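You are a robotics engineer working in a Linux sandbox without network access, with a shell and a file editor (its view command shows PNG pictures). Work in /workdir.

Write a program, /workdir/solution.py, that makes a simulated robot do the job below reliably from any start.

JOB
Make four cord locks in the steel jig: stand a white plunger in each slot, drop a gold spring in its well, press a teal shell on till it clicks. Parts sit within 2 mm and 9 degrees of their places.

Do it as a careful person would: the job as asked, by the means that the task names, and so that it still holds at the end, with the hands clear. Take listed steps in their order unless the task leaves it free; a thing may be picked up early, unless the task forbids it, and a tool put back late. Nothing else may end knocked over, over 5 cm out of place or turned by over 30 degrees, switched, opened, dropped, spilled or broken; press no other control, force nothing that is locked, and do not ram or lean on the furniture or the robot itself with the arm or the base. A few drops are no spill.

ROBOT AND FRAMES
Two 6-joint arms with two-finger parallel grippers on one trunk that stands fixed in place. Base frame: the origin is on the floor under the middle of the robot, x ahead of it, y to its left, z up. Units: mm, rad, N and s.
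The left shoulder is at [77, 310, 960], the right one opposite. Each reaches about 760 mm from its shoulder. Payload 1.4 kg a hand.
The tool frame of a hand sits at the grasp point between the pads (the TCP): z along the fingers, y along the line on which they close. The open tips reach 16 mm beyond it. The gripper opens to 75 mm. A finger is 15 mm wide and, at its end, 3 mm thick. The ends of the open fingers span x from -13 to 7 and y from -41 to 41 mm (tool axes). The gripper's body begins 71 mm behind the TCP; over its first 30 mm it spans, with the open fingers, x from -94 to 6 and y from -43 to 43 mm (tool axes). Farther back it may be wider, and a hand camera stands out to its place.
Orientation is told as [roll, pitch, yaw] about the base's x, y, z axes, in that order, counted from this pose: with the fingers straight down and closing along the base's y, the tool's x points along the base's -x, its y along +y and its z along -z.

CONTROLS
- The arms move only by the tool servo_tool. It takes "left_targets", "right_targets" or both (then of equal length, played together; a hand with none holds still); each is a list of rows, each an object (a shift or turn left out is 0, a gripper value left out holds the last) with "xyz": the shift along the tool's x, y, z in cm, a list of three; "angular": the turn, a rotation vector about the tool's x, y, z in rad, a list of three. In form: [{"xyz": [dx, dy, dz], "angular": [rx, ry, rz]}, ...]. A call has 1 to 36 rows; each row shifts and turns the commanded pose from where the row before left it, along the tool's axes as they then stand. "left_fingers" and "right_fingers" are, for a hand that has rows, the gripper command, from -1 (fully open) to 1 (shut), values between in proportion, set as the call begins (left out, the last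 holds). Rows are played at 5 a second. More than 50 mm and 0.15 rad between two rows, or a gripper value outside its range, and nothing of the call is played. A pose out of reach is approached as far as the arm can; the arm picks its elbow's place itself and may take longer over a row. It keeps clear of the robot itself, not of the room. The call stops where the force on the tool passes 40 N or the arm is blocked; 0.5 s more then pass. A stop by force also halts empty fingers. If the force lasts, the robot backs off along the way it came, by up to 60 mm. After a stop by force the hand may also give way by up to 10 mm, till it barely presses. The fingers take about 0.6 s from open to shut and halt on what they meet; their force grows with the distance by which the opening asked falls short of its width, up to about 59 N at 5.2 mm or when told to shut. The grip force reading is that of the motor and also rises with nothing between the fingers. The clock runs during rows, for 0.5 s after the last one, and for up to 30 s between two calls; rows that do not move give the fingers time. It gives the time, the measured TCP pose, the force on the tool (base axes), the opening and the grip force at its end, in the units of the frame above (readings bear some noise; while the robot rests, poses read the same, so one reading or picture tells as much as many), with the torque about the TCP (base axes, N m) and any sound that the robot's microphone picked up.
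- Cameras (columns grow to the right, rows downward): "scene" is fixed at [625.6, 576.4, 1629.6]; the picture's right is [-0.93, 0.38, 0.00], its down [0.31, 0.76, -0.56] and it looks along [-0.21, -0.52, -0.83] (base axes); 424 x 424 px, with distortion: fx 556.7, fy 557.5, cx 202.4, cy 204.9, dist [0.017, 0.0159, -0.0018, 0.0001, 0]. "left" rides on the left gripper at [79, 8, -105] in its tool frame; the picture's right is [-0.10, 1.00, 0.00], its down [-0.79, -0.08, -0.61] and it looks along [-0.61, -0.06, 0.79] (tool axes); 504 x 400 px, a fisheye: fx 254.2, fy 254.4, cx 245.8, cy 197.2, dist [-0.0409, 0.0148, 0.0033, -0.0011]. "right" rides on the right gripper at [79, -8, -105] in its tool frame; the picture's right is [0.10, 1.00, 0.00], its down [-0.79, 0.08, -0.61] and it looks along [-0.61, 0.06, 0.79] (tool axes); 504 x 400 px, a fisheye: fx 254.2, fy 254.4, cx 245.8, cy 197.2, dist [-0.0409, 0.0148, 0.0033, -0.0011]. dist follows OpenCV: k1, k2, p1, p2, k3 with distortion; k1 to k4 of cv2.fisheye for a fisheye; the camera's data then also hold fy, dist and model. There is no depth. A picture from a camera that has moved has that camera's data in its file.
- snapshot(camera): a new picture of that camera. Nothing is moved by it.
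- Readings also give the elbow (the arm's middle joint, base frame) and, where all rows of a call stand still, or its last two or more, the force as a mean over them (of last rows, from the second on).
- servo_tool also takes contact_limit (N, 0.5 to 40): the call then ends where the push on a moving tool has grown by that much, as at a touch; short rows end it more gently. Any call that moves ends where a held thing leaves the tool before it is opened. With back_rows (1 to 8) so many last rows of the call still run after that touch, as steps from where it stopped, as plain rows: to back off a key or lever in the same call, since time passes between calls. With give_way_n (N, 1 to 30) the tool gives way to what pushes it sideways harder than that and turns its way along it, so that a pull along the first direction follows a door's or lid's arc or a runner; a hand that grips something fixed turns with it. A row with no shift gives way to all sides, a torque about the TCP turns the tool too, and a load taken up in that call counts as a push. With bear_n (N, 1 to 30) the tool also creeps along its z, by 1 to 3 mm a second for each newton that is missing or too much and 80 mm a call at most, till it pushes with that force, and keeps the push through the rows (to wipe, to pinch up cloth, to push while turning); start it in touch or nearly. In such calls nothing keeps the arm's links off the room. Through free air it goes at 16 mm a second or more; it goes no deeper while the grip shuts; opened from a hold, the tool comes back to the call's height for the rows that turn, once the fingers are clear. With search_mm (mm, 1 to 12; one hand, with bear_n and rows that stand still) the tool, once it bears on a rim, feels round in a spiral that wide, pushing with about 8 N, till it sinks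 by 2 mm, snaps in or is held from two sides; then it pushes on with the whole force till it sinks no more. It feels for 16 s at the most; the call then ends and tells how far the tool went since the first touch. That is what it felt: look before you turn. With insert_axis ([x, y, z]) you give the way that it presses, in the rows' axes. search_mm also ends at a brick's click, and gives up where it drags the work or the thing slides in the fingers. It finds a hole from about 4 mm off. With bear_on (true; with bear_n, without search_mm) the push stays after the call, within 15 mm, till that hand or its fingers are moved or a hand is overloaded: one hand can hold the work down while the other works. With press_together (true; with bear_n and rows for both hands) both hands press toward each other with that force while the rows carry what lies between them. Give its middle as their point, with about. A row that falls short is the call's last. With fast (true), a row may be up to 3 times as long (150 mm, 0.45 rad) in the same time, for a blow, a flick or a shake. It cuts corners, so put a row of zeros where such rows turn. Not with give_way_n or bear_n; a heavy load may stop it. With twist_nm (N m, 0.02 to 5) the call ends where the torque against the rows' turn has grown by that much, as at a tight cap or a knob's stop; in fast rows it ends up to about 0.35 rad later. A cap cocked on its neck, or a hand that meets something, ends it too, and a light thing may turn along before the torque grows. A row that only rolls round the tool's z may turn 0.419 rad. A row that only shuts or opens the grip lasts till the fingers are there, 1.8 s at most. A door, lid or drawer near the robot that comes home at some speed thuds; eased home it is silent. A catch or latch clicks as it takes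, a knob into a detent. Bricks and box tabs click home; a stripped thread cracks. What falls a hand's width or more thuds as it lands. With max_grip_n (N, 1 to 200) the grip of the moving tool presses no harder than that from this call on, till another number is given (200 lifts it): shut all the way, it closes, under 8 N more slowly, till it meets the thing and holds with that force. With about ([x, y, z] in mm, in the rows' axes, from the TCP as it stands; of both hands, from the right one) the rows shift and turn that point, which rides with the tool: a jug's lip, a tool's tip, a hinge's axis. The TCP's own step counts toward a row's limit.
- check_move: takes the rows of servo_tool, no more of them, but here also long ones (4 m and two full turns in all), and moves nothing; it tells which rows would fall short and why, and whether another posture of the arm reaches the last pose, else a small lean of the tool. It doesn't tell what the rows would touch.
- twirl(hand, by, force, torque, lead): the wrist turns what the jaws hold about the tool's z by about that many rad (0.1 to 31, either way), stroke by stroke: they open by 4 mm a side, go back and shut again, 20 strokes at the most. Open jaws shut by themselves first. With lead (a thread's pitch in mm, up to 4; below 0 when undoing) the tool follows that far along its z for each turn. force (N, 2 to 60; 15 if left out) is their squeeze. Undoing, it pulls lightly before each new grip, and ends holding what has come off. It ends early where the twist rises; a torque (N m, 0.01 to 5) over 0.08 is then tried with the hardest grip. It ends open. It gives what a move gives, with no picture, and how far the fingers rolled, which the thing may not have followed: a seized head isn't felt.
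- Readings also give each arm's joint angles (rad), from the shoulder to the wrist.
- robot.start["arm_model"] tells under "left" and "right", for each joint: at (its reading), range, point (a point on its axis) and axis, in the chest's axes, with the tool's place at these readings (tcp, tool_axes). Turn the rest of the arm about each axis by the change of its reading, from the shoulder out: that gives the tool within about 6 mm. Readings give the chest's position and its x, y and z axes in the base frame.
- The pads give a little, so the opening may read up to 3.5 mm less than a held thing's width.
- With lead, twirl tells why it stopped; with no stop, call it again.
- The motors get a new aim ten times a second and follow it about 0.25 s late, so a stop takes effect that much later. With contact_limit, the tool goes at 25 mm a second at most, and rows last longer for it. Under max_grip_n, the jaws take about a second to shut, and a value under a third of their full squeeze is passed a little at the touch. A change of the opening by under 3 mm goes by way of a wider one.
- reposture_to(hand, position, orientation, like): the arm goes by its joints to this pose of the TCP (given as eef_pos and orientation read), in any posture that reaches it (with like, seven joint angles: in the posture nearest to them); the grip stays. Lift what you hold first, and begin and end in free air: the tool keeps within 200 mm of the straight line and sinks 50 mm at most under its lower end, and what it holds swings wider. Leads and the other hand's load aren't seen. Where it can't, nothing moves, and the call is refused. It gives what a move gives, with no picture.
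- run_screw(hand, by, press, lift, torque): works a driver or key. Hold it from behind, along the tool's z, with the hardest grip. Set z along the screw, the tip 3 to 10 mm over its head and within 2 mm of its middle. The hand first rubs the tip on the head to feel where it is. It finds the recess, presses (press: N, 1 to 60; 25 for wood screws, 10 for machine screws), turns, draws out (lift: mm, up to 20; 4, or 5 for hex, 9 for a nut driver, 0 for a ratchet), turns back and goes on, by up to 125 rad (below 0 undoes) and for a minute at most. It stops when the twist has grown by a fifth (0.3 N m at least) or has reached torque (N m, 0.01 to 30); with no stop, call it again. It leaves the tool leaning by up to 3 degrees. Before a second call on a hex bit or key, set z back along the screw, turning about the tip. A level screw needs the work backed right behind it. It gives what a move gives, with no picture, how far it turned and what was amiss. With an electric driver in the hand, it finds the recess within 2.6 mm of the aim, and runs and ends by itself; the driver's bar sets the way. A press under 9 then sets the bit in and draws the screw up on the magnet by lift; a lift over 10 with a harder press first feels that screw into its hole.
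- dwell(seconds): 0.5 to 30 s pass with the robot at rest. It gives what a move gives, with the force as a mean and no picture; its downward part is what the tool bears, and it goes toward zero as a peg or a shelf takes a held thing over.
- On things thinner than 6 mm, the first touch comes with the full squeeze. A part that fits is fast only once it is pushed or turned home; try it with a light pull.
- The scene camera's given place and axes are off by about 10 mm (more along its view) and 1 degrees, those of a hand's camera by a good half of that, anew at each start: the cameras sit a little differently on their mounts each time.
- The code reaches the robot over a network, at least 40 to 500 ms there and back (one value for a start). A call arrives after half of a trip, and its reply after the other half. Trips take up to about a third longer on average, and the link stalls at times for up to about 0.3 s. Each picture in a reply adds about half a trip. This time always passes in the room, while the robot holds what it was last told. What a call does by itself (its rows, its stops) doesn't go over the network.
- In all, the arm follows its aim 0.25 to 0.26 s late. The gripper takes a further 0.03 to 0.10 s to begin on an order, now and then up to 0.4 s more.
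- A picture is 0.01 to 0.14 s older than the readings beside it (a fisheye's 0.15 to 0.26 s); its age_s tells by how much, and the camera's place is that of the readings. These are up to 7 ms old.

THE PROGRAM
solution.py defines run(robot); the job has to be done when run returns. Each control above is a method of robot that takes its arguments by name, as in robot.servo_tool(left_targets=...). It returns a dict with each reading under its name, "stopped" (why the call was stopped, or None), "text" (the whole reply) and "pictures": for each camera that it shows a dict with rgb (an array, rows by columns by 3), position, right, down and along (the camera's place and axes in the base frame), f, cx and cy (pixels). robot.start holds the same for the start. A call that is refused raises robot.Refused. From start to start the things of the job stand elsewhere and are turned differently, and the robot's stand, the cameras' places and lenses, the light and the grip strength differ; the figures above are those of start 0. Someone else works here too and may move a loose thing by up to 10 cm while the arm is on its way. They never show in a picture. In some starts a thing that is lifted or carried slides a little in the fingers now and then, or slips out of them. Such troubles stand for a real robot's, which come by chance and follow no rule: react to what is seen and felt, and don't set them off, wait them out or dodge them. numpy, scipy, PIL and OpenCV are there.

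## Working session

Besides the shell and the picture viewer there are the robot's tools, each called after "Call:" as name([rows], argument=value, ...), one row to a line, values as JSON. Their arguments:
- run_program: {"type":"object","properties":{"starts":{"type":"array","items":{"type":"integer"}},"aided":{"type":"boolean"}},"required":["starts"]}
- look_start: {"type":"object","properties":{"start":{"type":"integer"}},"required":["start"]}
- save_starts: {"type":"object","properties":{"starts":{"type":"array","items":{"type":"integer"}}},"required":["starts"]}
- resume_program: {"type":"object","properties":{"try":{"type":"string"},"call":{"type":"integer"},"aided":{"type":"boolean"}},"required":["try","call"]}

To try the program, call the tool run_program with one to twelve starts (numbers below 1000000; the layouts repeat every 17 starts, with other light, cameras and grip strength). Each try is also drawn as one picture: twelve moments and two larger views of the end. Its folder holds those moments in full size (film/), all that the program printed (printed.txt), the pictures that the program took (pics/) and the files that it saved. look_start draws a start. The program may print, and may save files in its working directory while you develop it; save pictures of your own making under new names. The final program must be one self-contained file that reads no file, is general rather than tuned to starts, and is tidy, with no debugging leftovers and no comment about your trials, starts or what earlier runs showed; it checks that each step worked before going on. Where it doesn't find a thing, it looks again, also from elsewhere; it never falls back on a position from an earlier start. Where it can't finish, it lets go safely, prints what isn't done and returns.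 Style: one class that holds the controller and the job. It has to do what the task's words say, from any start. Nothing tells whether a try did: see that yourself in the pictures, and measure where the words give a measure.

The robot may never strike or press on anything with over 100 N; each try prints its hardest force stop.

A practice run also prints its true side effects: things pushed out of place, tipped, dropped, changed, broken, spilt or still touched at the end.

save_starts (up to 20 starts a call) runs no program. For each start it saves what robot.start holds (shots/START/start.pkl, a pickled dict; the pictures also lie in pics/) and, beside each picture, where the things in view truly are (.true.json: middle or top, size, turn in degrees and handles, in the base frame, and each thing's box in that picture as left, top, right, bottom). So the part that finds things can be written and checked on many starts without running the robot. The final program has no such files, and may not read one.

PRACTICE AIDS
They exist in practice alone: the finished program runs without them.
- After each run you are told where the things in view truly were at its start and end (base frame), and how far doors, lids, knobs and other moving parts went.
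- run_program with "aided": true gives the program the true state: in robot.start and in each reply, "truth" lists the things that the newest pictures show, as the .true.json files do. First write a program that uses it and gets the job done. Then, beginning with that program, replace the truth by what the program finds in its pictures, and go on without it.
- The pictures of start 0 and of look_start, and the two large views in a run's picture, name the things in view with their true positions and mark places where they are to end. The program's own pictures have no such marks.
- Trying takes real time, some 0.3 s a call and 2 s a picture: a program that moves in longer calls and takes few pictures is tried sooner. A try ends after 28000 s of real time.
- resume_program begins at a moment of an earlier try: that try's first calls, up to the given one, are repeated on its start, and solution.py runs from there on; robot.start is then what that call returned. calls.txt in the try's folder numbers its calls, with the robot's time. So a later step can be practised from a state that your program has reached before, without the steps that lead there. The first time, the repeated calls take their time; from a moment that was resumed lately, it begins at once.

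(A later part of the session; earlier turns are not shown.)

Call:
run_program(starts=[129,130,131,132,133,134,135,136], aided=true)

```text
start 129: the program ran to its end; ended at 1144 s after 934 calls; force stops 1, the hardest at 44 N; side effects: none; picture: runs/027_start129/film.png
truly, at the start (base frame, mm): steel jig middle [365.0, -10.0, 750.0], turned -90.0 degrees; white plunger middle [302.0, 216.0, 762.0], turned -114.0 degrees; gold spring middle [275.0, 47.0, 760.0], turned 89.0 degrees; white plunger middle [277.0, 162.0, 762.0], turned -114.0 degrees; gold spring middle [275.0, 11.0, 760.0], turned 159.0 degrees; white plunger middle [346.0, 197.0, 762.0], turned -114.0 degrees; gold spring middle [274.0, -25.0, 760.0], turned -131.0 degrees; white plunger middle [321.0, 142.0, 762.0], turned -114.0 degrees; gold spring middle [274.0, -61.0, 760.0], turned -61.0 degrees; teal shell middle [308.0, -204.0, 763.0], turned -90.0 degrees; teal shell middle [308.0, -264.0, 763.0], turned -90.0 degrees; teal shell middle [356.0, -203.0, 763.0], turned -90.0 degrees; teal shell middle [356.0, -263.0, 763.0], turned -90.0 degrees; shell holder middle [332.0, -233.0, 749.0], turned -90.0 degrees; spring holder middle [274.0, -7.0, 749.0], turned -91.0 degrees; plunger holder middle [312.0, 179.0, 749.0], turned -114.0 degrees
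truly, at the end (base frame, mm): steel jig middle [365.0, -10.0, 750.0], turned -90.0 degrees; white plunger middle [365.0, -33.0, 765.0], turned 90.0 degrees; gold spring middle [365.0, -32.0, 771.0], turned -120.0 degrees; teal shell middle [365.0, -79.0, 773.0], turned 89.0 degrees; teal shell middle [365.0, 13.0, 773.0], turned -90.0 degrees; teal shell middle [365.0, -33.0, 773.0], turned -89.0 degrees; teal shell middle [365.0, 59.0, 773.0], turned -90.0 degrees; shell holder middle [332.0, -233.0, 749.0], turned -90.0 degrees; plunger holder middle [312.0, 179.0, 749.0], turned -114.0 degrees; finished teal lock middle [245.0, -170.0, 746.0], turned -78.0 degrees; clear bag of shells middle [597.0, 358.0, 752.0]
END stages [3, 3, 3, 3] calls 935

start 130: the program ran to its end; ended at 1183 s after 1100 calls; force stops 0; side effects: lk shell4 is still touched; picture: runs/027_start130/film.png
truly, at the start (base frame, mm): steel jig middle [515.0, -60.0, 750.0], turned -90.0 degrees; white plunger middle [453.0, 138.0, 762.0], turned -72.0 degrees; white plunger middle [472.0, 81.0, 762.0], turned -72.0 degrees; white plunger middle [499.0, 153.0, 762.0], turned -72.0 degrees; gold spring middle [420.0, -131.0, 760.0], turned -148.0 degrees; white plunger middle [518.0, 96.0, 762.0], turned -72.0 degrees; teal shell middle [558.0, -228.0, 763.0], turned -111.0 degrees; teal shell middle [537.0, -284.0, 763.0], turned -111.0 degrees; teal shell middle [603.0, -245.0, 763.0], turned -111.0 degrees; teal shell middle [582.0, -301.0, 763.0], turned -111.0 degrees; finished teal lock middle [395.0, -220.0, 746.0], turned -78.0 degrees; narrow yellow prong middle [368.0, 513.0, 745.0], turned -94.0 degrees; spring holder middle [426.0, -114.0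, 749.0], turned -108.0 degrees; shell holder middle [570.0, -264.0, 749.0], turned -111.0 degrees; plunger holder middle [485.0, 117.0, 749.0], turned -72.0 degrees; lid middle [660.0, 0.0, 799.0], turned 98.0 degrees
truly, at the end (base frame, mm): steel jig middle [516.0, -59.0, 750.0], turned -90.0 degrees; white plunger middle [516.0, -129.0, 765.0], turned -90.0 degrees; white plunger middle [516.0, -82.0, 765.0], turned -90.0 degrees; white plunger middle [516.0, 10.0, 765.0], turned -90.0 degrees; gold spring middle [516.0, -82.0, 771.0], turned -125.0 degrees; white plunger middle [515.0, -38.0, 784.0], turned -90.0 degrees; gold spring middle [516.0, -129.0, 771.0], turned -105.0 degrees; teal shell middle [558.0, -228.0, 763.0], turned -111.0 degrees; teal shell middle [537.0, -284.0, 763.0], turned -111.0 degrees; teal shell middle [516.0, 10.0, 773.0], turned -90.0 degrees; teal shell middle [515.0, -38.0, 792.0], turned -90.0 degrees; spring holder middle [426.0, -114.0, 749.0], turned -108.0 degrees; lid middle [660.0, 0.0, 799.0], turned 98.0 degrees; lidded box for finished locks middle [660.0, 0.0, 770.0], turned 98.0 degrees; plunger holder middle [486.0, 117.0, 749.0], turned -72.0 degrees; finished teal lock middle [395.0, -220.0, 746.0], turned -78.0 degrees
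END stages [2, 2, 2, 3] calls 1101

start 131: the program ran to its end; ended at 1005 s after 610 calls; force stops 0; side effects: none; picture: runs/027_start131/film.png
truly, at the start (base frame, mm): steel jig middle [415.0, 90.0, 750.0], turned -90.0 degrees; white plunger middle [320.0, 319.0, 762.0], turned -106.0 degrees; white plunger middle [304.0, 261.0, 762.0], turned -106.0 degrees; white plunger middle [366.0, 306.0, 762.0], turned -106.0 degrees; white plunger middle [350.0, 248.0, 762.0], turned -106.0 degrees; teal shell middle [447.0, -99.0, 763.0], turned -79.0 degrees; teal shell middle [459.0, -157.0, 763.0], turned -79.0 degrees; teal shell middle [494.0, -89.0, 763.0], turned -79.0 degrees; teal shell middle [506.0, -148.0, 763.0], turned -79.0 degrees; finished teal lock middle [295.0, -70.0, 746.0], turned -78.0 degrees; spring holder middle [342.0, 117.0, 749.0], turned -79.0 degrees; shell holder middle [477.0, -123.0, 749.0], turned -79.0 degrees; plunger holder middle [335.0, 283.0, 749.0], turned -106.0 degrees; lid middle [560.0, 150.0, 799.0], turned 98.0 degrees; lidded box for finished locks middle [560.0, 150.0, 770.0], turned 98.0 degrees; ink pad middle [620.0, -150.0, 748.0], turned 90.0 degrees
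truly, at the end (base frame, mm): steel jig middle [415.0, 90.0, 750.0], turned -90.0 degrees; white plunger middle [415.0, 159.0, 765.0], turned 90.0 degrees; white plunger middle [415.0, 67.0, 765.0], turned 90.0 degrees; white plunger middle [415.0, 113.0, 765.0], turned 90.0 degrees; white plunger middle [415.0, 21.0, 765.0], turned 90.0 degrees; teal shell middle [415.0, 159.0, 773.0], turned -90.0 degrees; teal shell middle [415.0, 67.0, 773.0], turned -90.0 degrees; teal shell middle [415.0, 113.0, 773.0], turned -90.0 degrees; teal shell middle [415.0, 21.0, 773.0], turned -90.0 degrees; plunger holder middle [335.0, 283.0, 749.0], turned -106.0 degrees; spring holder middle [341.0, 118.0, 749.0], turned -79.0 degrees; clear bag of shells middle [647.0, 458.0, 752.0]
END stages [3, 3, 3, 3] calls 611

start 132: the program ran to its end; ended at 1196 s after 852 calls; force stops 0; side effects: none; picture: runs/027_start132/film.png
truly, at the start (base frame, mm): steel jig middle [249.0, 287.0, 750.0], turned -101.0 degrees; white plunger middle [355.0, 230.0, 762.0], turned -96.0 degrees; gold spring middle [232.0, 104.0, 760.0], turned 111.0 degrees; white plunger middle [349.0, 171.0, 762.0], turned -96.0 degrees; white plunger middle [403.0, 225.0, 762.0], turned -96.0 degrees; white plunger middle [396.0, 165.0, 762.0], turned -96.0 degrees; gold spring middle [271.0, 3.0, 760.0], turned -39.0 degrees; teal shell middle [319.0, -100.0, 763.0], turned -64.0 degrees; teal shell middle [345.0, -154.0, 763.0], turned -64.0 degrees; teal shell middle [362.0, -79.0, 763.0], turned -64.0 degrees; teal shell middle [388.0, -133.0, 763.0], turned -64.0 degrees; finished teal lock middle [245.0, -120.0, 746.0], turned -78.0 degrees; spring holder middle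 [252.0, 54.0, 749.0], turned -69.0 degrees; plunger holder middle [376.0, 198.0, 749.0], turned -96.0 degrees; shell holder middle [354.0, -116.0, 749.0], turned -64.0 degrees; lid middle [510.0, 100.0, 799.0], turned 98.0 degrees
truly, at the end (base frame, mm): steel jig middle [249.0, 287.0, 750.0], turned -101.0 degrees; white plunger middle [235.0, 219.0, 765.0], turned -101.0 degrees; white plunger middle [245.0, 264.0, 765.0], turned -101.0 degrees; white plunger middle [263.0, 355.0, 765.0], turned 79.0 degrees; white plunger middle [253.0, 310.0, 765.0], turned 79.0 degrees; teal shell middle [235.0, 219.0, 773.0], turned -101.0 degrees; teal shell middle [245.0, 264.0, 773.0], turned 79.0 degrees; teal shell middle [362.0, -79.0, 763.0], turned -64.0 degrees; teal shell middle [253.0, 310.0, 773.0], turned 79.0 degrees; plunger holder middle [376.0, 198.0, 749.0], turned -96.0 degrees; clear bag of shells middle [597.0, 408.0, 752.0]; finished teal lock middle [245.0, -120.0, 746.0], turned -78.0 degrees; shell holder middle [354.0, -116.0, 749.0], turned -64.0 degrees; cord lock shell middle [654.0, 513.0, 743.0], turned 48.0 degrees; cord lock shell middle [663.0, 490.0, 743.0], turned 175.0 degrees; cord lock shell middle [667.0, 472.0, 743.0], turned 143.0 degrees
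END stages [2, 3, 3, 2] calls 852

start 133: the program ran to its end; ended at 1142 s after 812 calls; force stops 0; side effects: none; picture: runs/027_start133/film.png
truly, at the start (base frame, mm): steel jig middle [616.0, -130.0, 750.0], turned -1.0 degrees; white plunger middle [476.0, 114.0, 762.0], turned -76.0 degrees; white plunger middle [491.0, 56.0, 762.0], turned -76.0 degrees; white plunger middle [523.0, 126.0, 762.0], turned -76.0 degrees; white plunger middle [538.0, 67.0, 762.0], turned -76.0 degrees; teal shell middle [566.0, -240.0, 763.0], turned -113.0 degrees; teal shell middle [543.0, -296.0, 763.0], turned -113.0 degrees; teal shell middle [610.0, -259.0, 763.0], turned -113.0 degrees; teal shell middle [587.0, -314.0, 763.0], turned -113.0 degrees; narrow yellow prong middle [418.0, 513.0, 745.0], turned -94.0 degrees; finished teal lock middle [445.0, -220.0, 746.0], turned -78.0 degrees; spring holder middle [474.0, -111.0, 749.0], turned -100.0 degrees; shell holder middle [576.0, -277.0, 749.0], turned -113.0 degrees; plunger holder middle [507.0, 91.0, 749.0], turned -76.0 degrees
truly, at the end (base frame, mm): steel jig middle [616.0, -130.0, 750.0], turned -1.0 degrees; white plunger middle [685.0, -130.0, 765.0], turned 180.0 degrees; white plunger middle [593.0, -129.0, 765.0], turned 179.0 degrees; white plunger middle [639.0, -130.0, 765.0], turned 0.0 degrees; white plunger middle [547.0, -129.0, 765.0], turned -1.0 degrees; teal shell middle [593.0, -129.0, 773.0], turned 180.0 degrees; teal shell middle [547.0, -129.0, 773.0], turned 180.0 degrees; teal shell middle [639.0, -130.0, 773.0], turned 0.0 degrees; teal shell middle [685.0, -130.0, 773.0], turned 0.0 degrees; narrow yellow prong middle [418.0, 513.0,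 745.0], turned -94.0 degrees; finished teal lock middle [445.0, -220.0, 746.0], turned -78.0 degrees; shell holder middle [577.0, -277.0, 749.0], turned -113.0 degrees
END stages [3, 3, 3, 3] calls 813

start 134: the program ran to its end; ended at 879 s after 748 calls; force stops 0; side effects: none; picture: runs/027_start134/film.png
truly, at the start (base frame, mm): steel jig middle [316.0, 336.0, 750.0], turned 97.0 degrees; white plunger middle [431.0, 352.0, 762.0], turned -112.0 degrees; white plunger middle [409.0, 296.0, 762.0], turned -112.0 degrees; white plunger middle [476.0, 333.0, 762.0], turned -112.0 degrees; white plunger middle [453.0, 278.0, 762.0], turned -112.0 degrees; teal shell middle [459.0, 43.0, 763.0], turned -59.0 degrees; teal shell middle [490.0, -9.0, 763.0], turned -59.0 degrees; teal shell middle [500.0, 67.0, 763.0], turned -59.0 degrees; teal shell middle [531.0, 16.0, 763.0], turned -59.0 degrees; plunger holder middle [442.0, 315.0, 749.0], turned -112.0 degrees; spring holder middle [346.0, 135.0, 749.0], turned -94.0 degrees; lid middle [610.0, 200.0, 799.0], turned 98.0 degrees; finished teal lock middle [345.0, -20.0, 746.0], turned -78.0 degrees; lidded box for finished locks middle [610.0, 200.0, 770.0], turned 98.0 degrees; shell holder middle [495.0, 29.0, 749.0], turned -59.0 degrees
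truly, at the end (base frame, mm): steel jig middle [316.0, 336.0, 750.0], turned 97.0 degrees; white plunger middle [319.0, 314.0, 765.0], turned 97.0 degrees; white plunger middle [325.0, 267.0, 765.0], turned 97.0 degrees; white plunger middle [313.0, 359.0, 765.0], turned -83.0 degrees; white plunger middle [307.0, 405.0, 765.0], turned -83.0 degrees; teal shell middle [319.0, 314.0, 773.0], turned -82.0 degrees; teal shell middle [325.0, 267.0, 773.0], turned -83.0 degrees; teal shell middle [313.0, 359.0, 773.0], turned -83.0 degrees; teal shell middle [307.0, 405.0, 773.0], turned 97.0 degrees; plunger holder middle [442.0, 315.0, 749.0], turned -112.0 degrees; spring holder middle [346.0, 135.0, 749.0], turned -93.0 degrees; lid middle [610.0, 200.0, 799.0], turned 98.0 degrees
END stages [3, 3, 3, 3] calls 749

start 135: the program ran to its end; ended at 744 s after 599 calls; force stops 0; side effects: none; picture: runs/027_start135/film.png
truly, at the start (base frame, mm): steel jig middle [515.0, -10.0, 750.0], turned -90.0 degrees; white plunger middle [392.0, 215.0, 762.0], turned -113.0 degrees; white plunger middle [369.0, 160.0, 762.0], turned -113.0 degrees; white plunger middle [437.0, 197.0, 762.0], turned -113.0 degrees; white plunger middle [414.0, 141.0, 762.0], turned -113.0 degrees; teal shell middle [484.0, -205.0, 763.0], turned -66.0 degrees; teal shell middle [509.0, -260.0, 763.0], turned -66.0 degrees; teal shell middle [527.0, -185.0, 763.0], turned -66.0 degrees; teal shell middle [552.0, -240.0, 763.0], turned -66.0 degrees; spring holder middle [395.0, 9.0, 749.0], turned -69.0 degrees; plunger holder middle [403.0, 178.0, 749.0], turned -113.0 degrees; finished teal lock middle [395.0, -170.0, 746.0], turned -78.0 degrees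; lid middle [660.0, 50.0, 799.0], turned 98.0 degrees; lidded box for finished locks middle [660.0, 50.0, 770.0], turned 98.0 degrees; shell holder middle [518.0, -223.0, 749.0], turned -66.0 degrees
truly, at the end (base frame, mm): steel jig middle [515.0, -10.0, 750.0], turned -90.0 degrees; white plunger middle [515.0, 13.0, 765.0], turned 90.0 degrees; white plunger middle [515.0, -79.0, 765.0], turned -90.0 degrees; white plunger middle [515.0, -33.0, 765.0], turned -90.0 degrees; teal shell middle [515.0, -33.0, 773.0], turned 91.0 degrees; teal shell middle [515.0, 59.0, 773.0], turned 90.0 degrees; teal shell middle [515.0, -79.0, 773.0], turned 91.0 degrees; teal shell middle [515.0, 13.0, 773.0], turned 90.0 degrees; plunger holder middle [403.0, 178.0, 749.0], turned -113.0 degrees; finished teal lock middle [395.0, -170.0, 746.0], turned -78.0 degrees; shell holder middle [518.0, -223.0, 749.0], turned -65.0 degrees
END stages [3, 3, 3, 3] calls 600

start 136: the program ran to its end; ended at 1162 s after 883 calls; force stops 0; side effects: none; picture: runs/027_start136/film.png
truly, at the start (base frame, mm): steel jig middle [590.0, -129.0, 750.0], turned -93.0 degrees; white plunger middle [456.0, 313.0, 762.0], turned -59.0 degrees; white plunger middle [487.0, 261.0, 762.0], turned -59.0 degrees; white plunger middle [497.0, 337.0, 762.0], turned -59.0 degrees; white plunger middle [528.0, 286.0, 762.0], turned -59.0 degrees; teal shell middle [479.0, -84.0, 763.0], turned -91.0 degrees; teal shell middle [478.0, -144.0, 763.0], turned -91.0 degrees; teal shell middle [527.0, -84.0, 763.0], turned -91.0 degrees; teal shell middle [526.0, -144.0, 763.0], turned -91.0 degrees; narrow yellow prong middle [368.0, 663.0, 745.0], turned -94.0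 degrees; plunger holder middle [492.0, 299.0, 749.0], turned -59.0 degrees
truly, at the end (base frame, mm): steel jig middle [588.0, -129.0, 750.0], turned -93.0 degrees; white plunger middle [585.0, -198.0, 765.0], turned -93.0 degrees; white plunger middle [597.0, -154.0, 767.0], turned -97.0 degrees; gold spring middle [592.0, -61.0, 771.0], turned 117.0 degrees; white plunger middle [592.0, -61.0, 765.0], turned -93.0 degrees; white plunger middle [591.0, -106.0, 765.0], turned -93.0 degrees; teal shell middle [605.0, -155.0, 767.0], turned -97.0 degrees; teal shell middle [585.0, -198.0, 773.0], turned -93.0 degrees; teal shell middle [599.0, -106.0, 782.0], turned -93.0 degrees; teal shell middle [554.0, -48.0, 746.0], turned -34.0 degrees; plunger holder middle [492.0, 299.0, 749.0], turned -59.0 degrees
END stages [3, 2, 2, 2] calls 884
```

```bash
cd /workdir && ls && ls runs | tail -20 && cat build.sh mk.sh lg.sh && wc -l src/*
```

```text
build.sh
cs_pl.pkl
dev.py
drops.py
e1.py
e2.py
e3.py
ed.py
errs.py
ev.py
ev2.py
final.py
find.pkl
find_old.pkl
insp.py
job.py
kin.py
lay.py
lay2.py
lay3.py
lg.sh
match.pkl
mk.sh
mont.py
o1.py
o2.py
o3.py
o4.py
o_a.txt
o_b.txt
o_c.txt
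o_d.txt
off.py
pics
r20.pkl
reach.py
runs
s1.py
s10.py
s11.py
s12.py
s13.py
s14.py
s15.py
s16.py
s17.py
s18.py
s19.py
s2.py
s20.py
s21.py
s22.py
s23.py
s24.py
s25.py
s26.py
s27.py
s28.py
s29.py
s3.py
s30.py
s31.py
s32.py
s33.py
s34.py
s4.py
s5.py
s6.py
s7.py
s8.py
s9.py
shells_s.pkl
shots
solution.py
src
src_bak1
src_bak2
src_bak3
src_bak4
src_bak5
src_bak6
src_bak7
start0
t1.py
t10.py
t11.py
t12.py
t13.py
t14.py
t15.py
t16.py
t17.py
t18.py
t19.py
t2.py
t20.py
t21.py
t22.py
t23.py
t24.py
t25.py
t26.py
t27.py
t28.py
t29.py
t3.py
t30.py
t31.py
t32.py
t33.py
t4.py
t5.py
t6.py
t7.py
t8.py
t9.py
v1.py
v2.py
v3.py
v4.py
vis.py
x1.py
x10.py
x11.py
x12.py
x13.py
x14.py
x2.py
x3.py
x4.py
x5.py
x6.py
x7.py
x8.py
x9.py
xbase.py
xcommon.py
025_start1004
025_start1005
025_start1006
025_start1007
025_start1008
025_start1009
025_start1010
025_start1011
026_start110
026_start115
026_start123
026_start128
027_start129
027_start130
027_start131
027_start132
027_start133
027_start134
027_start135
027_start136
cd /workdir; cat src/[a-y]_*.py > final.py
python3 - <<'P'
s=open('final.py').read()
a='matched=set())'; assert s.count(a)==1; s=s.replace(a,'matched=set(), seen={})')
a='        gain = self.spread @ lift.T\n'; assert s.count(a)==1
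s=s.replace(a,'        view.seen.setdefault(name, []).append((match, surprise)); view.raw = edges, misses(value), strength, surprise\n'+a)
open('job.py','w').write(s)
P
cd /workdir; sh build.sh; cat job.py dev.py $1 > solution.py; python3 -c "import ast;ast.parse(open('solution.py').read())"; python3 -m pyflakes job.py 2>/dev/null
grep '^!!!\|^PLAN\|^SEEN' runs/$1/dev.txt | grep -v 'FOLLOW\|SETTLE' | sed 's/np.float64//; s/array//; s/ up=[^ ]*//; s/ low=False//; s/end=False //; s/  */ /g; s/^!!! //; s/ [0-9.]*s$//; s/\(\.[0-9][0-9]\)[0-9]*/\1/g; s/\.0\b//g' | cut -c1-160 | awk '!/^SEEN/ || $4<0.45'
  236 src/a_head.py
  117 src/b_core.py
  125 src/c_vision.py
  109 src/d_filter.py
  122 src/e_search.py
  218 src/e_z_loose.py
  127 src/f_motion.py
  129 src/g_plan.py
  377 src/h_steps.py
 1560 total
```

```bash
cd /workdir && cat src/h_steps.py
```

```text
    # ---------------------------------------------------------------- steps

    def survey(self):
        """Place the cameras relative to the fingers, and find all fixtures from several places."""
        starts = {hand: self.make_view(hand, self.robot.start["pictures"][hand]) for hand in HANDS}
        for hand in HANDS:
            self.make_room(hand)
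            views = [starts[hand]]
            for x, y, z, heading in LOOKOUTS:
                self.go(hand, (np.array([x, y * SIDE[hand], z]), tool_axes(heading * SIDE[hand], TILT.easy)), opening=12.0)
                views.append(self.snap(hand))
            if not self.calibrate_fingers(views[:2]) and not self.calibrate_fingers(views[2:]):
                raise Setback(f"the {hand} camera does not show the fingers")
            for view in views:
                self.mask_gripper(view)
                self.overviews.append(self.measure(view))
        for hand in HANDS[::-1]:
            self.seek(hand, set(FIXTURES))
        if missing := set(FIXTURES) - self.found:
            raise Setback(f"fixtures not found: {', '.join(sorted(missing))}")
        self.chart_clutter()

    def seek(self, hand, names):
        """Look over the table from further places, until these fixtures are found."""
        for x, y, z, heading in MORE_LOOKOUTS:
            if names <= self.found:
                return
            self.make_room(hand)
            self.go(hand, (np.array([x, y * SIDE[hand], z]), tool_axes(heading * SIDE[hand], 0.26)))
            self.overviews.append(self.look(hand))

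    def travel(self, hand, true, opening=None):
        """Bring a hand over a pose, with the other one out of the way."""
        self.make_room(hand)
        self.rise(hand)
        self.go(hand, self.overhead(hand, true), opening=opening)

    def arrive(self, hand, name, target, opening=None):
        """Travel to over a pose at a fixture; find the fixture anew if it is not there any more."""
        for _ in range(2):
            self.travel(hand, target(), opening)
            if name in (view := self.study(hand, name)).matched:
                return
            self.found.discard(name)
            if not self.discover(view, name):
                self.seek(hand, {name})
            self.found.add(name)
        raise Setback(f"the {name} fixture is not where it was")

    def pick(self, part, grip):
        """Take a part out of its pocket, or from where it has come to rest."""
        hand, name, loose = grip.hand, part.name, part.pocket is None
        observe = partial(self.look, hand) if loose else partial(self.watch, hand, name)

        def target(over=0.0):
            return raised(compose(self.pose_of(part), grip.pose), over)

        if loose:
            self.travel(hand, target(), grip.opening)
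            observe()
        else:
            self.arrive(hand, name, target, grip.opening)
        self.go(hand, target(20.0))
        observe()
        self.approach(hand, partial(target, 3.0 * grip.low), observe)
        if np.linalg.norm(target(3.0 * grip.low)[0] - self.true_pose(hand)[0]) > 4.0:
            raise Setback(f"the {hand} hand does not get to a {name}")
        if grip.low:
            self.touch_down(hand)
        self.play(hand, [], opening=grip.span + 2.5)
        for _ in range(3):  # a hard grip on a flat part would wedge it in its pocket and jolt the holder
            self.play(hand, [], opening=0.0 if loose or name == "spring" else grip.span - 2.2, rest=3)
            if not self.reading["stopped"]:
                break
        self.loosen(name, 0.5, 0.005)
        observe()
        position, axes = self.true_pose(hand)
        self.stray = self.pose_of(part)[0]
        if not loose:
            self.stock[name].remove(part.pocket)
        if not max(1.0, grip.span - 3.5) < self.reading[hand + "_opening"] < grip.span + 1.5:
            raise Setback(f"the fingers closed to {self.reading[hand + '_opening']} mm on a {name}")
        tilt = np.arctan2(-axes[2, 0], -axes[2, 2])
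        own = tool_axes(0.0, tilt).T @ tool_axes(0.0, grip.tilt) @ grip.hold[1]
        foot = axes.T @ (self.stray - position) * [1, 0, 1] - (PARTS[name][2] / 2 - 0.3) * own[:, 2]
        self.stray, self.arms[hand].held = None, SimpleNamespace(name=name, grip=grip, tilt=tilt, pose=(foot, own))
        self.shift(hand, 15 * UP)
        self.play(hand, [], opening=0.0, rest=2)
        self.loosen(name, 0.7, 0.007)
        self.look(hand, None if loose else name)

    def foot(self, hand):
        """Where the held part's foot is."""
        return compose(self.true_pose(hand), self.arms[hand].held.pose)[0]

    def let_go(self, hand):
        """Open the fingers a little, and draw them off upward."""
        if self.arms[hand].held:
            self.stray, self.arms[hand].held = self.foot(hand), None
        self.play(hand, [], opening=self.reading[hand + "_opening"] + 9, rest=3)
        self.shift(hand, 22 * UP)

    def set_down(self, hand, pose):
        """Set the held part on the table."""
        self.travel(hand, pose)
        self.look(hand)
        self.go(hand, raised(pose, 25.0))
        self.steer(hand, raised(pose, 6.0))
        self.touch_down(hand)
        self.let_go(hand)

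    def fit_part(self, hand, slot, angle):
        """Bring the held part to a slot of the jig, and fit it there."""
        held = self.arms[hand].held
        name, start = held.name, ENTRY[held.name]

        def target(height, offset=(0.0, 0.0)):
            heading = self.yaw("jig") + angle
            axes = tool_axes(heading, held.tilt)
            return self.seat("jig", slot, height) + turn(heading * UP) @ np.r_[offset, 0] - axes @ held.pose[0], axes

        def sunk():
            return self.foot(hand)[2] - self.seat("jig", slot)[2]

        self.arrive(hand, "jig", partial(target, start))
        self.go(hand, target(start + 20))
        for offset in PECKS:
            self.watch(hand, "jig")
            self.approach(hand, partial(target, start, offset), partial(self.watch, hand, "jig"))
            done = getattr(self, "fit_" + name)(hand, sunk)
            self.loosen("jig", 0.2, 0.002)
            if done and (name != "spring" or np.linalg.norm((self.foot(hand) - self.seat("jig", slot))[:2]) < 4.0):
                break
            self.shift(hand, (start + 14 - sunk() + self.lead(hand)) * UP)
        else:
            raise Impasse(f"a {name} does not go in at slot {slot + 1}")
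        self.let_go(hand)
        if name in SEEN:
            seated = self.standing_trial(name, "jig", slot, SEATED[name])
            sight = self.evidence(self.look(hand, "jig"), name, seated[:3])
            score, trial = self.refine([sight], name, seated[None], [0.8, 0.8, 0.4, 0.03, 0.08, 0.03])
            if score < SEEN[name] or np.linalg.norm((trial - seated)[:2]) > 3.2:
                raise Setback(f"no {name} is seen at slot {slot + 1}")
        self.stray = None
        self.stages[slot] += 1

    def tamp(self, slot, trial):
        """Grip a shell that has fallen onto its plunger, which sets both upright, and press it home; true at a click."""
        self.chart_relief()
        ways = product(HANDS, (False, True), [tilt for tilt in TILTS if tilt >= TILT.easy])
        _, angle, hand, endwise, tilt = min((cost + tilt + 2 * endwise, angle, hand, endwise, tilt) for hand, endwise, tilt in ways
                                            for cost, angle in [self.stance("shell", hand, endwise, tilt, slot)])
        span = PARTS["shell"][not endwise]
        height = max(trial[2] - self.seat("jig", slot, PARTS["shell"][2] / 2)[2], 1.0) + GRIP_HEIGHT["shell"][endwise]

        def target(over):
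            return grip_pose(self.seat("jig", slot, height + over), self.yaw("jig") + angle, tilt)

        self.arrive(hand, "jig", partial(target, 0.0), span + (7.0 if endwise else 42.0))
        self.go(hand, target(25.0))
        self.watch(hand, "jig")
        self.approach(hand, partial(target, 0.0), partial(self.watch, hand, "jig"))
        for opening in np.linspace(self.reading[hand + "_opening"], span - 2.2, 2 if endwise else 7)[1:]:
            self.play(hand, [], opening=opening)
        self.play(hand, [], opening=0.0, rest=3)
        clicked = bool(self.reading.get("heard")) or self.reading[hand + "_opening"] < span + 1.5 and self.press(hand, 32.0, 20.0)
        self.relax(hand)
        self.let_go(hand)
        self.loosen("jig", 0.5, 0.005)
        return clicked

    def lead(self, hand):
        """How far the command lies under the tool."""
        return (self.read_pose(hand)[0] - self.arms[hand].command[0])[2]

    def push(self, hand):
        return self.reading[hand + "_contact_force"][2]

    def press(self, hand, way, force):
        """Lower the command by this way at most, until the tool pushes with this force; true at a click."""
        while way > 0 and self.push(hand) < force and self.lead(hand) < force + 2:
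            self.shift(hand, -min(way, 2.0) * UP, rest=0)
            way -= 2.0
            if self.reading.get("heard"):
                return True
        return False

    def wiggle(self, hand, sink, radius):
        """Lower the command along a narrow helix."""
        position, axes = self.arms[hand].command
        parts = np.arange(1, 9) / 8
        circle = np.c_[np.cos(4 * np.pi * parts), np.sin(4 * np.pi * parts), 0 * parts] * radius * (parts < 1)[:, None]
        self.play(hand, [(position + offset - sink * part * UP, axes) for part, offset in zip(parts, circle)])

    def relax(self, hand):
        """Take the push off the tool."""
        self.shift(hand, max(0.0, self.lead(hand) - LAG) * UP)

    def touch_down(self, hand):
        """Lower the tool until it, or what it holds, rests lightly on what lies under it."""
        self.press(hand, 18.0, 4.0)
        if self.push(hand) < 4.0 and self.lead(hand) < 6.0:
            raise Setback(f"the {hand} hand feels nothing under it")
        self.relax(hand)

    def fit_plunger(self, hand, sunk):
        """Lower a plunger into its slot until it stands on the bottom."""
        self.press(hand, 16.0, 5.0)
        for radius in (1.2, 2.2):
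            if sunk() > SEATED["plunger"] + 1.2:
                self.wiggle(hand, 0.5, radius)
                self.press(hand, 8.0, 6.0)
        self.relax(hand)
        self.watch(hand, "jig")
        return sunk() < SEATED["plunger"] + 2.5

    def fit_spring(self, hand, sunk):
        """Lower a spring into the plunger's well, from where it drops the rest of the way."""
        depth = RELEASE["spring"]
        self.press(hand, sunk() - depth + 4.0 - self.lead(hand), 4.0)
        if sunk() > depth:
            self.wiggle(hand, 1.0, 1.5)
            self.press(hand, sunk() - depth + 4.0 - self.lead(hand), 4.0)
        self.watch(hand, "jig")
        return sunk() < depth

    def fit_shell(self, hand, sunk):
        """Slide a shell over plunger and spring, and press until it clicks."""
        clicked = self.press(hand, 30.0, 8.0) or sunk() < 7.0 and self.press(hand, 14.0, 20.0)
        self.relax(hand)
        return clicked

    # ---------------------------------------------------------------- stray parts

    def outlook(self, hand, place, side):
        """The cost and the pose for looking at a place, this far round from the arm's own direction."""
        heading = heading_of(place - self.arms[hand].upright[0]) + side
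        over, ways = np.r_[place[:2], self.state[TABLE_STATE] + 100], []
        for back, tilt in product((15, 60, 110, -25), (TILT.easy, 0.35, 0.53)):
            pose = over - back * turn(heading * UP)[:, 0], tool_axes(heading, tilt)
            ways.append((self.strain(hand, pose, MAX_OPENING) + abs(back - 15) / 100 + tilt, pose))
        return min(ways, key=lambda way: way[0])

    def inspect(self, name, slots, place, radius):
        """Look at a place from several sides; the score and the trial of the likeliest part there."""
        self.chart_relief()
        ways = {hand: [self.outlook(hand, place, side) for side in (-1.5, -0.5, 0.5, 1.5)] for hand in HANDS}
        hand, views = min(HANDS, key=lambda hand: sum(min(cost, 3.0) for cost, _ in ways[hand])), []
        for cost, pose in ways[hand]:
            if cost < 3.0:
                self.make_room(hand)
                self.rise(hand)
                self.go(hand, pose, opening=70.0)
                views.append(self.look(hand))
        if len(views) < 2:
            return 0.0, None
        sights = [self.evidence(view, name, place) for view in views]
        seeds = [trial[:3] for _, _, trial in self.homes(name, slots) if np.linalg.norm((trial[:3] - place)[:2]) < radius]
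        return self.locate(sights, name, seeds + self.candidates(sights, name, place, radius))

    def find(self, name, slots):
        """The trial of the stray part; it is sought where it was last, then farther and farther from there.

        A faint likeness will do in a pocket or slot, and for the first few grasps also where the part was lost.
        """
        ring = [self.stray + 150 * turn(sixth * np.pi / 3 * UP)[:, 0] for sixth in range(6)]
        for place in [self.stray, *ring, *(self.fixture_pose(fixture)[0] for fixture in FIXTURES)]:
            score, trial = self.inspect(name, slots, place, 100.0)
            if score > 0.8 * LIKENESS[name] and np.linalg.norm((trial[:3] - place)[:2]) > 40:
                score, trial = self.inspect(name, slots, trial[:3], 20.0)
            if score > LIKENESS[name] or score > 0.6 * LIKENESS[name] and (
                    self.home_of(name, slots, trial) or self.setbacks < 4 and np.linalg.norm((trial[:3] - self.stray)[:2]) < 35):
                self.stray = trial[:3]
                return trial
        self.stray = None
        raise Setback(f"a {name} is lost")

    def home_of(self, name, slots, trial):
        """The fixture and the pocket or slot in which a found part stands, if any."""
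        for fixture, index, home in self.homes(name, slots):
            offset, axes = relative(trial_pose(trial), trial_pose(home))
            if name == "spring":  # too little of it shows over a plunger to tell how it stands
                upright = fixture == "jig" or abs(axes[2, 2]) > 0.9
            else:
                upright = (abs(axes[2, 2]) if fixture == "jig" else axes[2, 2]) > 0.9 and abs(axes[0, 0]) > 0.93
            if upright and np.linalg.norm(offset[:2]) < 3 + PARTS[name][1] / 4 and abs(offset[2]) < 6.0:
                return fixture, index
            if (name, fixture) == ("shell", "jig") and min(abs(axes[2, 2]) + 0.2, abs(axes[0, 0])) > 0.9 and np.all(
                    np.abs(offset - 8.5 * UP) < [5.0, 14.0, 4.5]):  # it hangs cocked on the plunger
                return fixture, index
        return None

    def adopt(self, name, trial, fixture, index):
        """Book the stray part in its pocket or slot; false for a shell that does not go home there."""
        if fixture != "jig":
            self.stock[name].append(index)
        elif name != "shell" or self.tamp(index, trial):
            self.stages[index] += 1
        else:
            return False
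        self.stray = None
        return True

    def free_hands(self):
        """After a setback, set aside what a hand still holds, and draw the hands off."""
        for hand, arm in self.arms.items():
            if arm.held:
                self.rise(hand)
                self.chart_relief()
                pose = self.detour(arm.held.name, [arm.held.grip], lambda pose: 0.0)[2]
                if pose is None:
                    self.press(hand, TRAVEL + 20, 4.0)
                    self.let_go(hand)
                else:
                    self.set_down(hand, pose)
            elif self.true_pose(hand)[0][2] < self.state[TABLE_STATE] + TRAVEL / 2:
                self.let_go(hand)

    # ---------------------------------------------------------------- the job

    def advance(self, name, slots):
        """Fit one more part of a kind, or bring it a step nearer to that."""
        parts = [SimpleNamespace(name=name, pocket=pocket) for pocket in self.stock[name]]
        if self.stray is not None:
            trial = self.find(name, slots)
            if (home := self.home_of(name, slots, trial)) and self.adopt(name, trial, *home):
                return
            parts.insert(0, SimpleNamespace(name=name, pocket=None, trial=self.settle(name, trial)))
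        part, grip, slot, goal = self.plan(parts, slots)
        self.pick(part, grip)
        if slot is None:
            self.set_down(grip.hand, goal)
        else:
            self.fit_part(grip.hand, slot, goal)

    def complete(self, stage, name):
        """Fit a part of this kind at every slot that is ready for it."""
        steps = 0
        while (slots := [slot for slot in range(4) if self.stages[slot] == stage]) and (
                self.stock[name] or self.stray is not None or any(arm.held for arm in self.arms.values())):
            try:
                if self.setbacks:
                    self.free_hands()
                self.advance(name, slots)
            except Setback as setback:
                print(f"Setback: {setback}.")
                self.setbacks += 1
                steps += setback.steps
            else:
                steps += 1
            if self.stages.count(stage) < len(slots):
                steps = self.setbacks = 0
            elif steps >= PATIENCE:
                self.free_hands()
                if self.stray is None and self.stock[name]:
                    self.stock[name].pop()
                self.stray, steps = None, 0

    def run(self):
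        try:
            self.survey()
            for stage, name in enumerate(PARTS):
                self.complete(stage, name)
        except Exception as error:  # whatever it is, the hands must still let go and draw off
            print(f"Giving up: {error}.")
        for step in (self.free_hands, *(partial(self.park, hand) for hand in HANDS)):
            with suppress(Setback, self.robot.Refused):
                step()
        for slot, stage in enumerate(self.stages):
            if stage < len(PARTS):
                print(f"Not done: slot {slot + 1} lacks its {', '.join(list(PARTS)[stage:])}.")
        if min(self.stages) == len(PARTS):
            print("All four cord locks are made.")


def run(robot):
    CordLockJob(robot).run()
```

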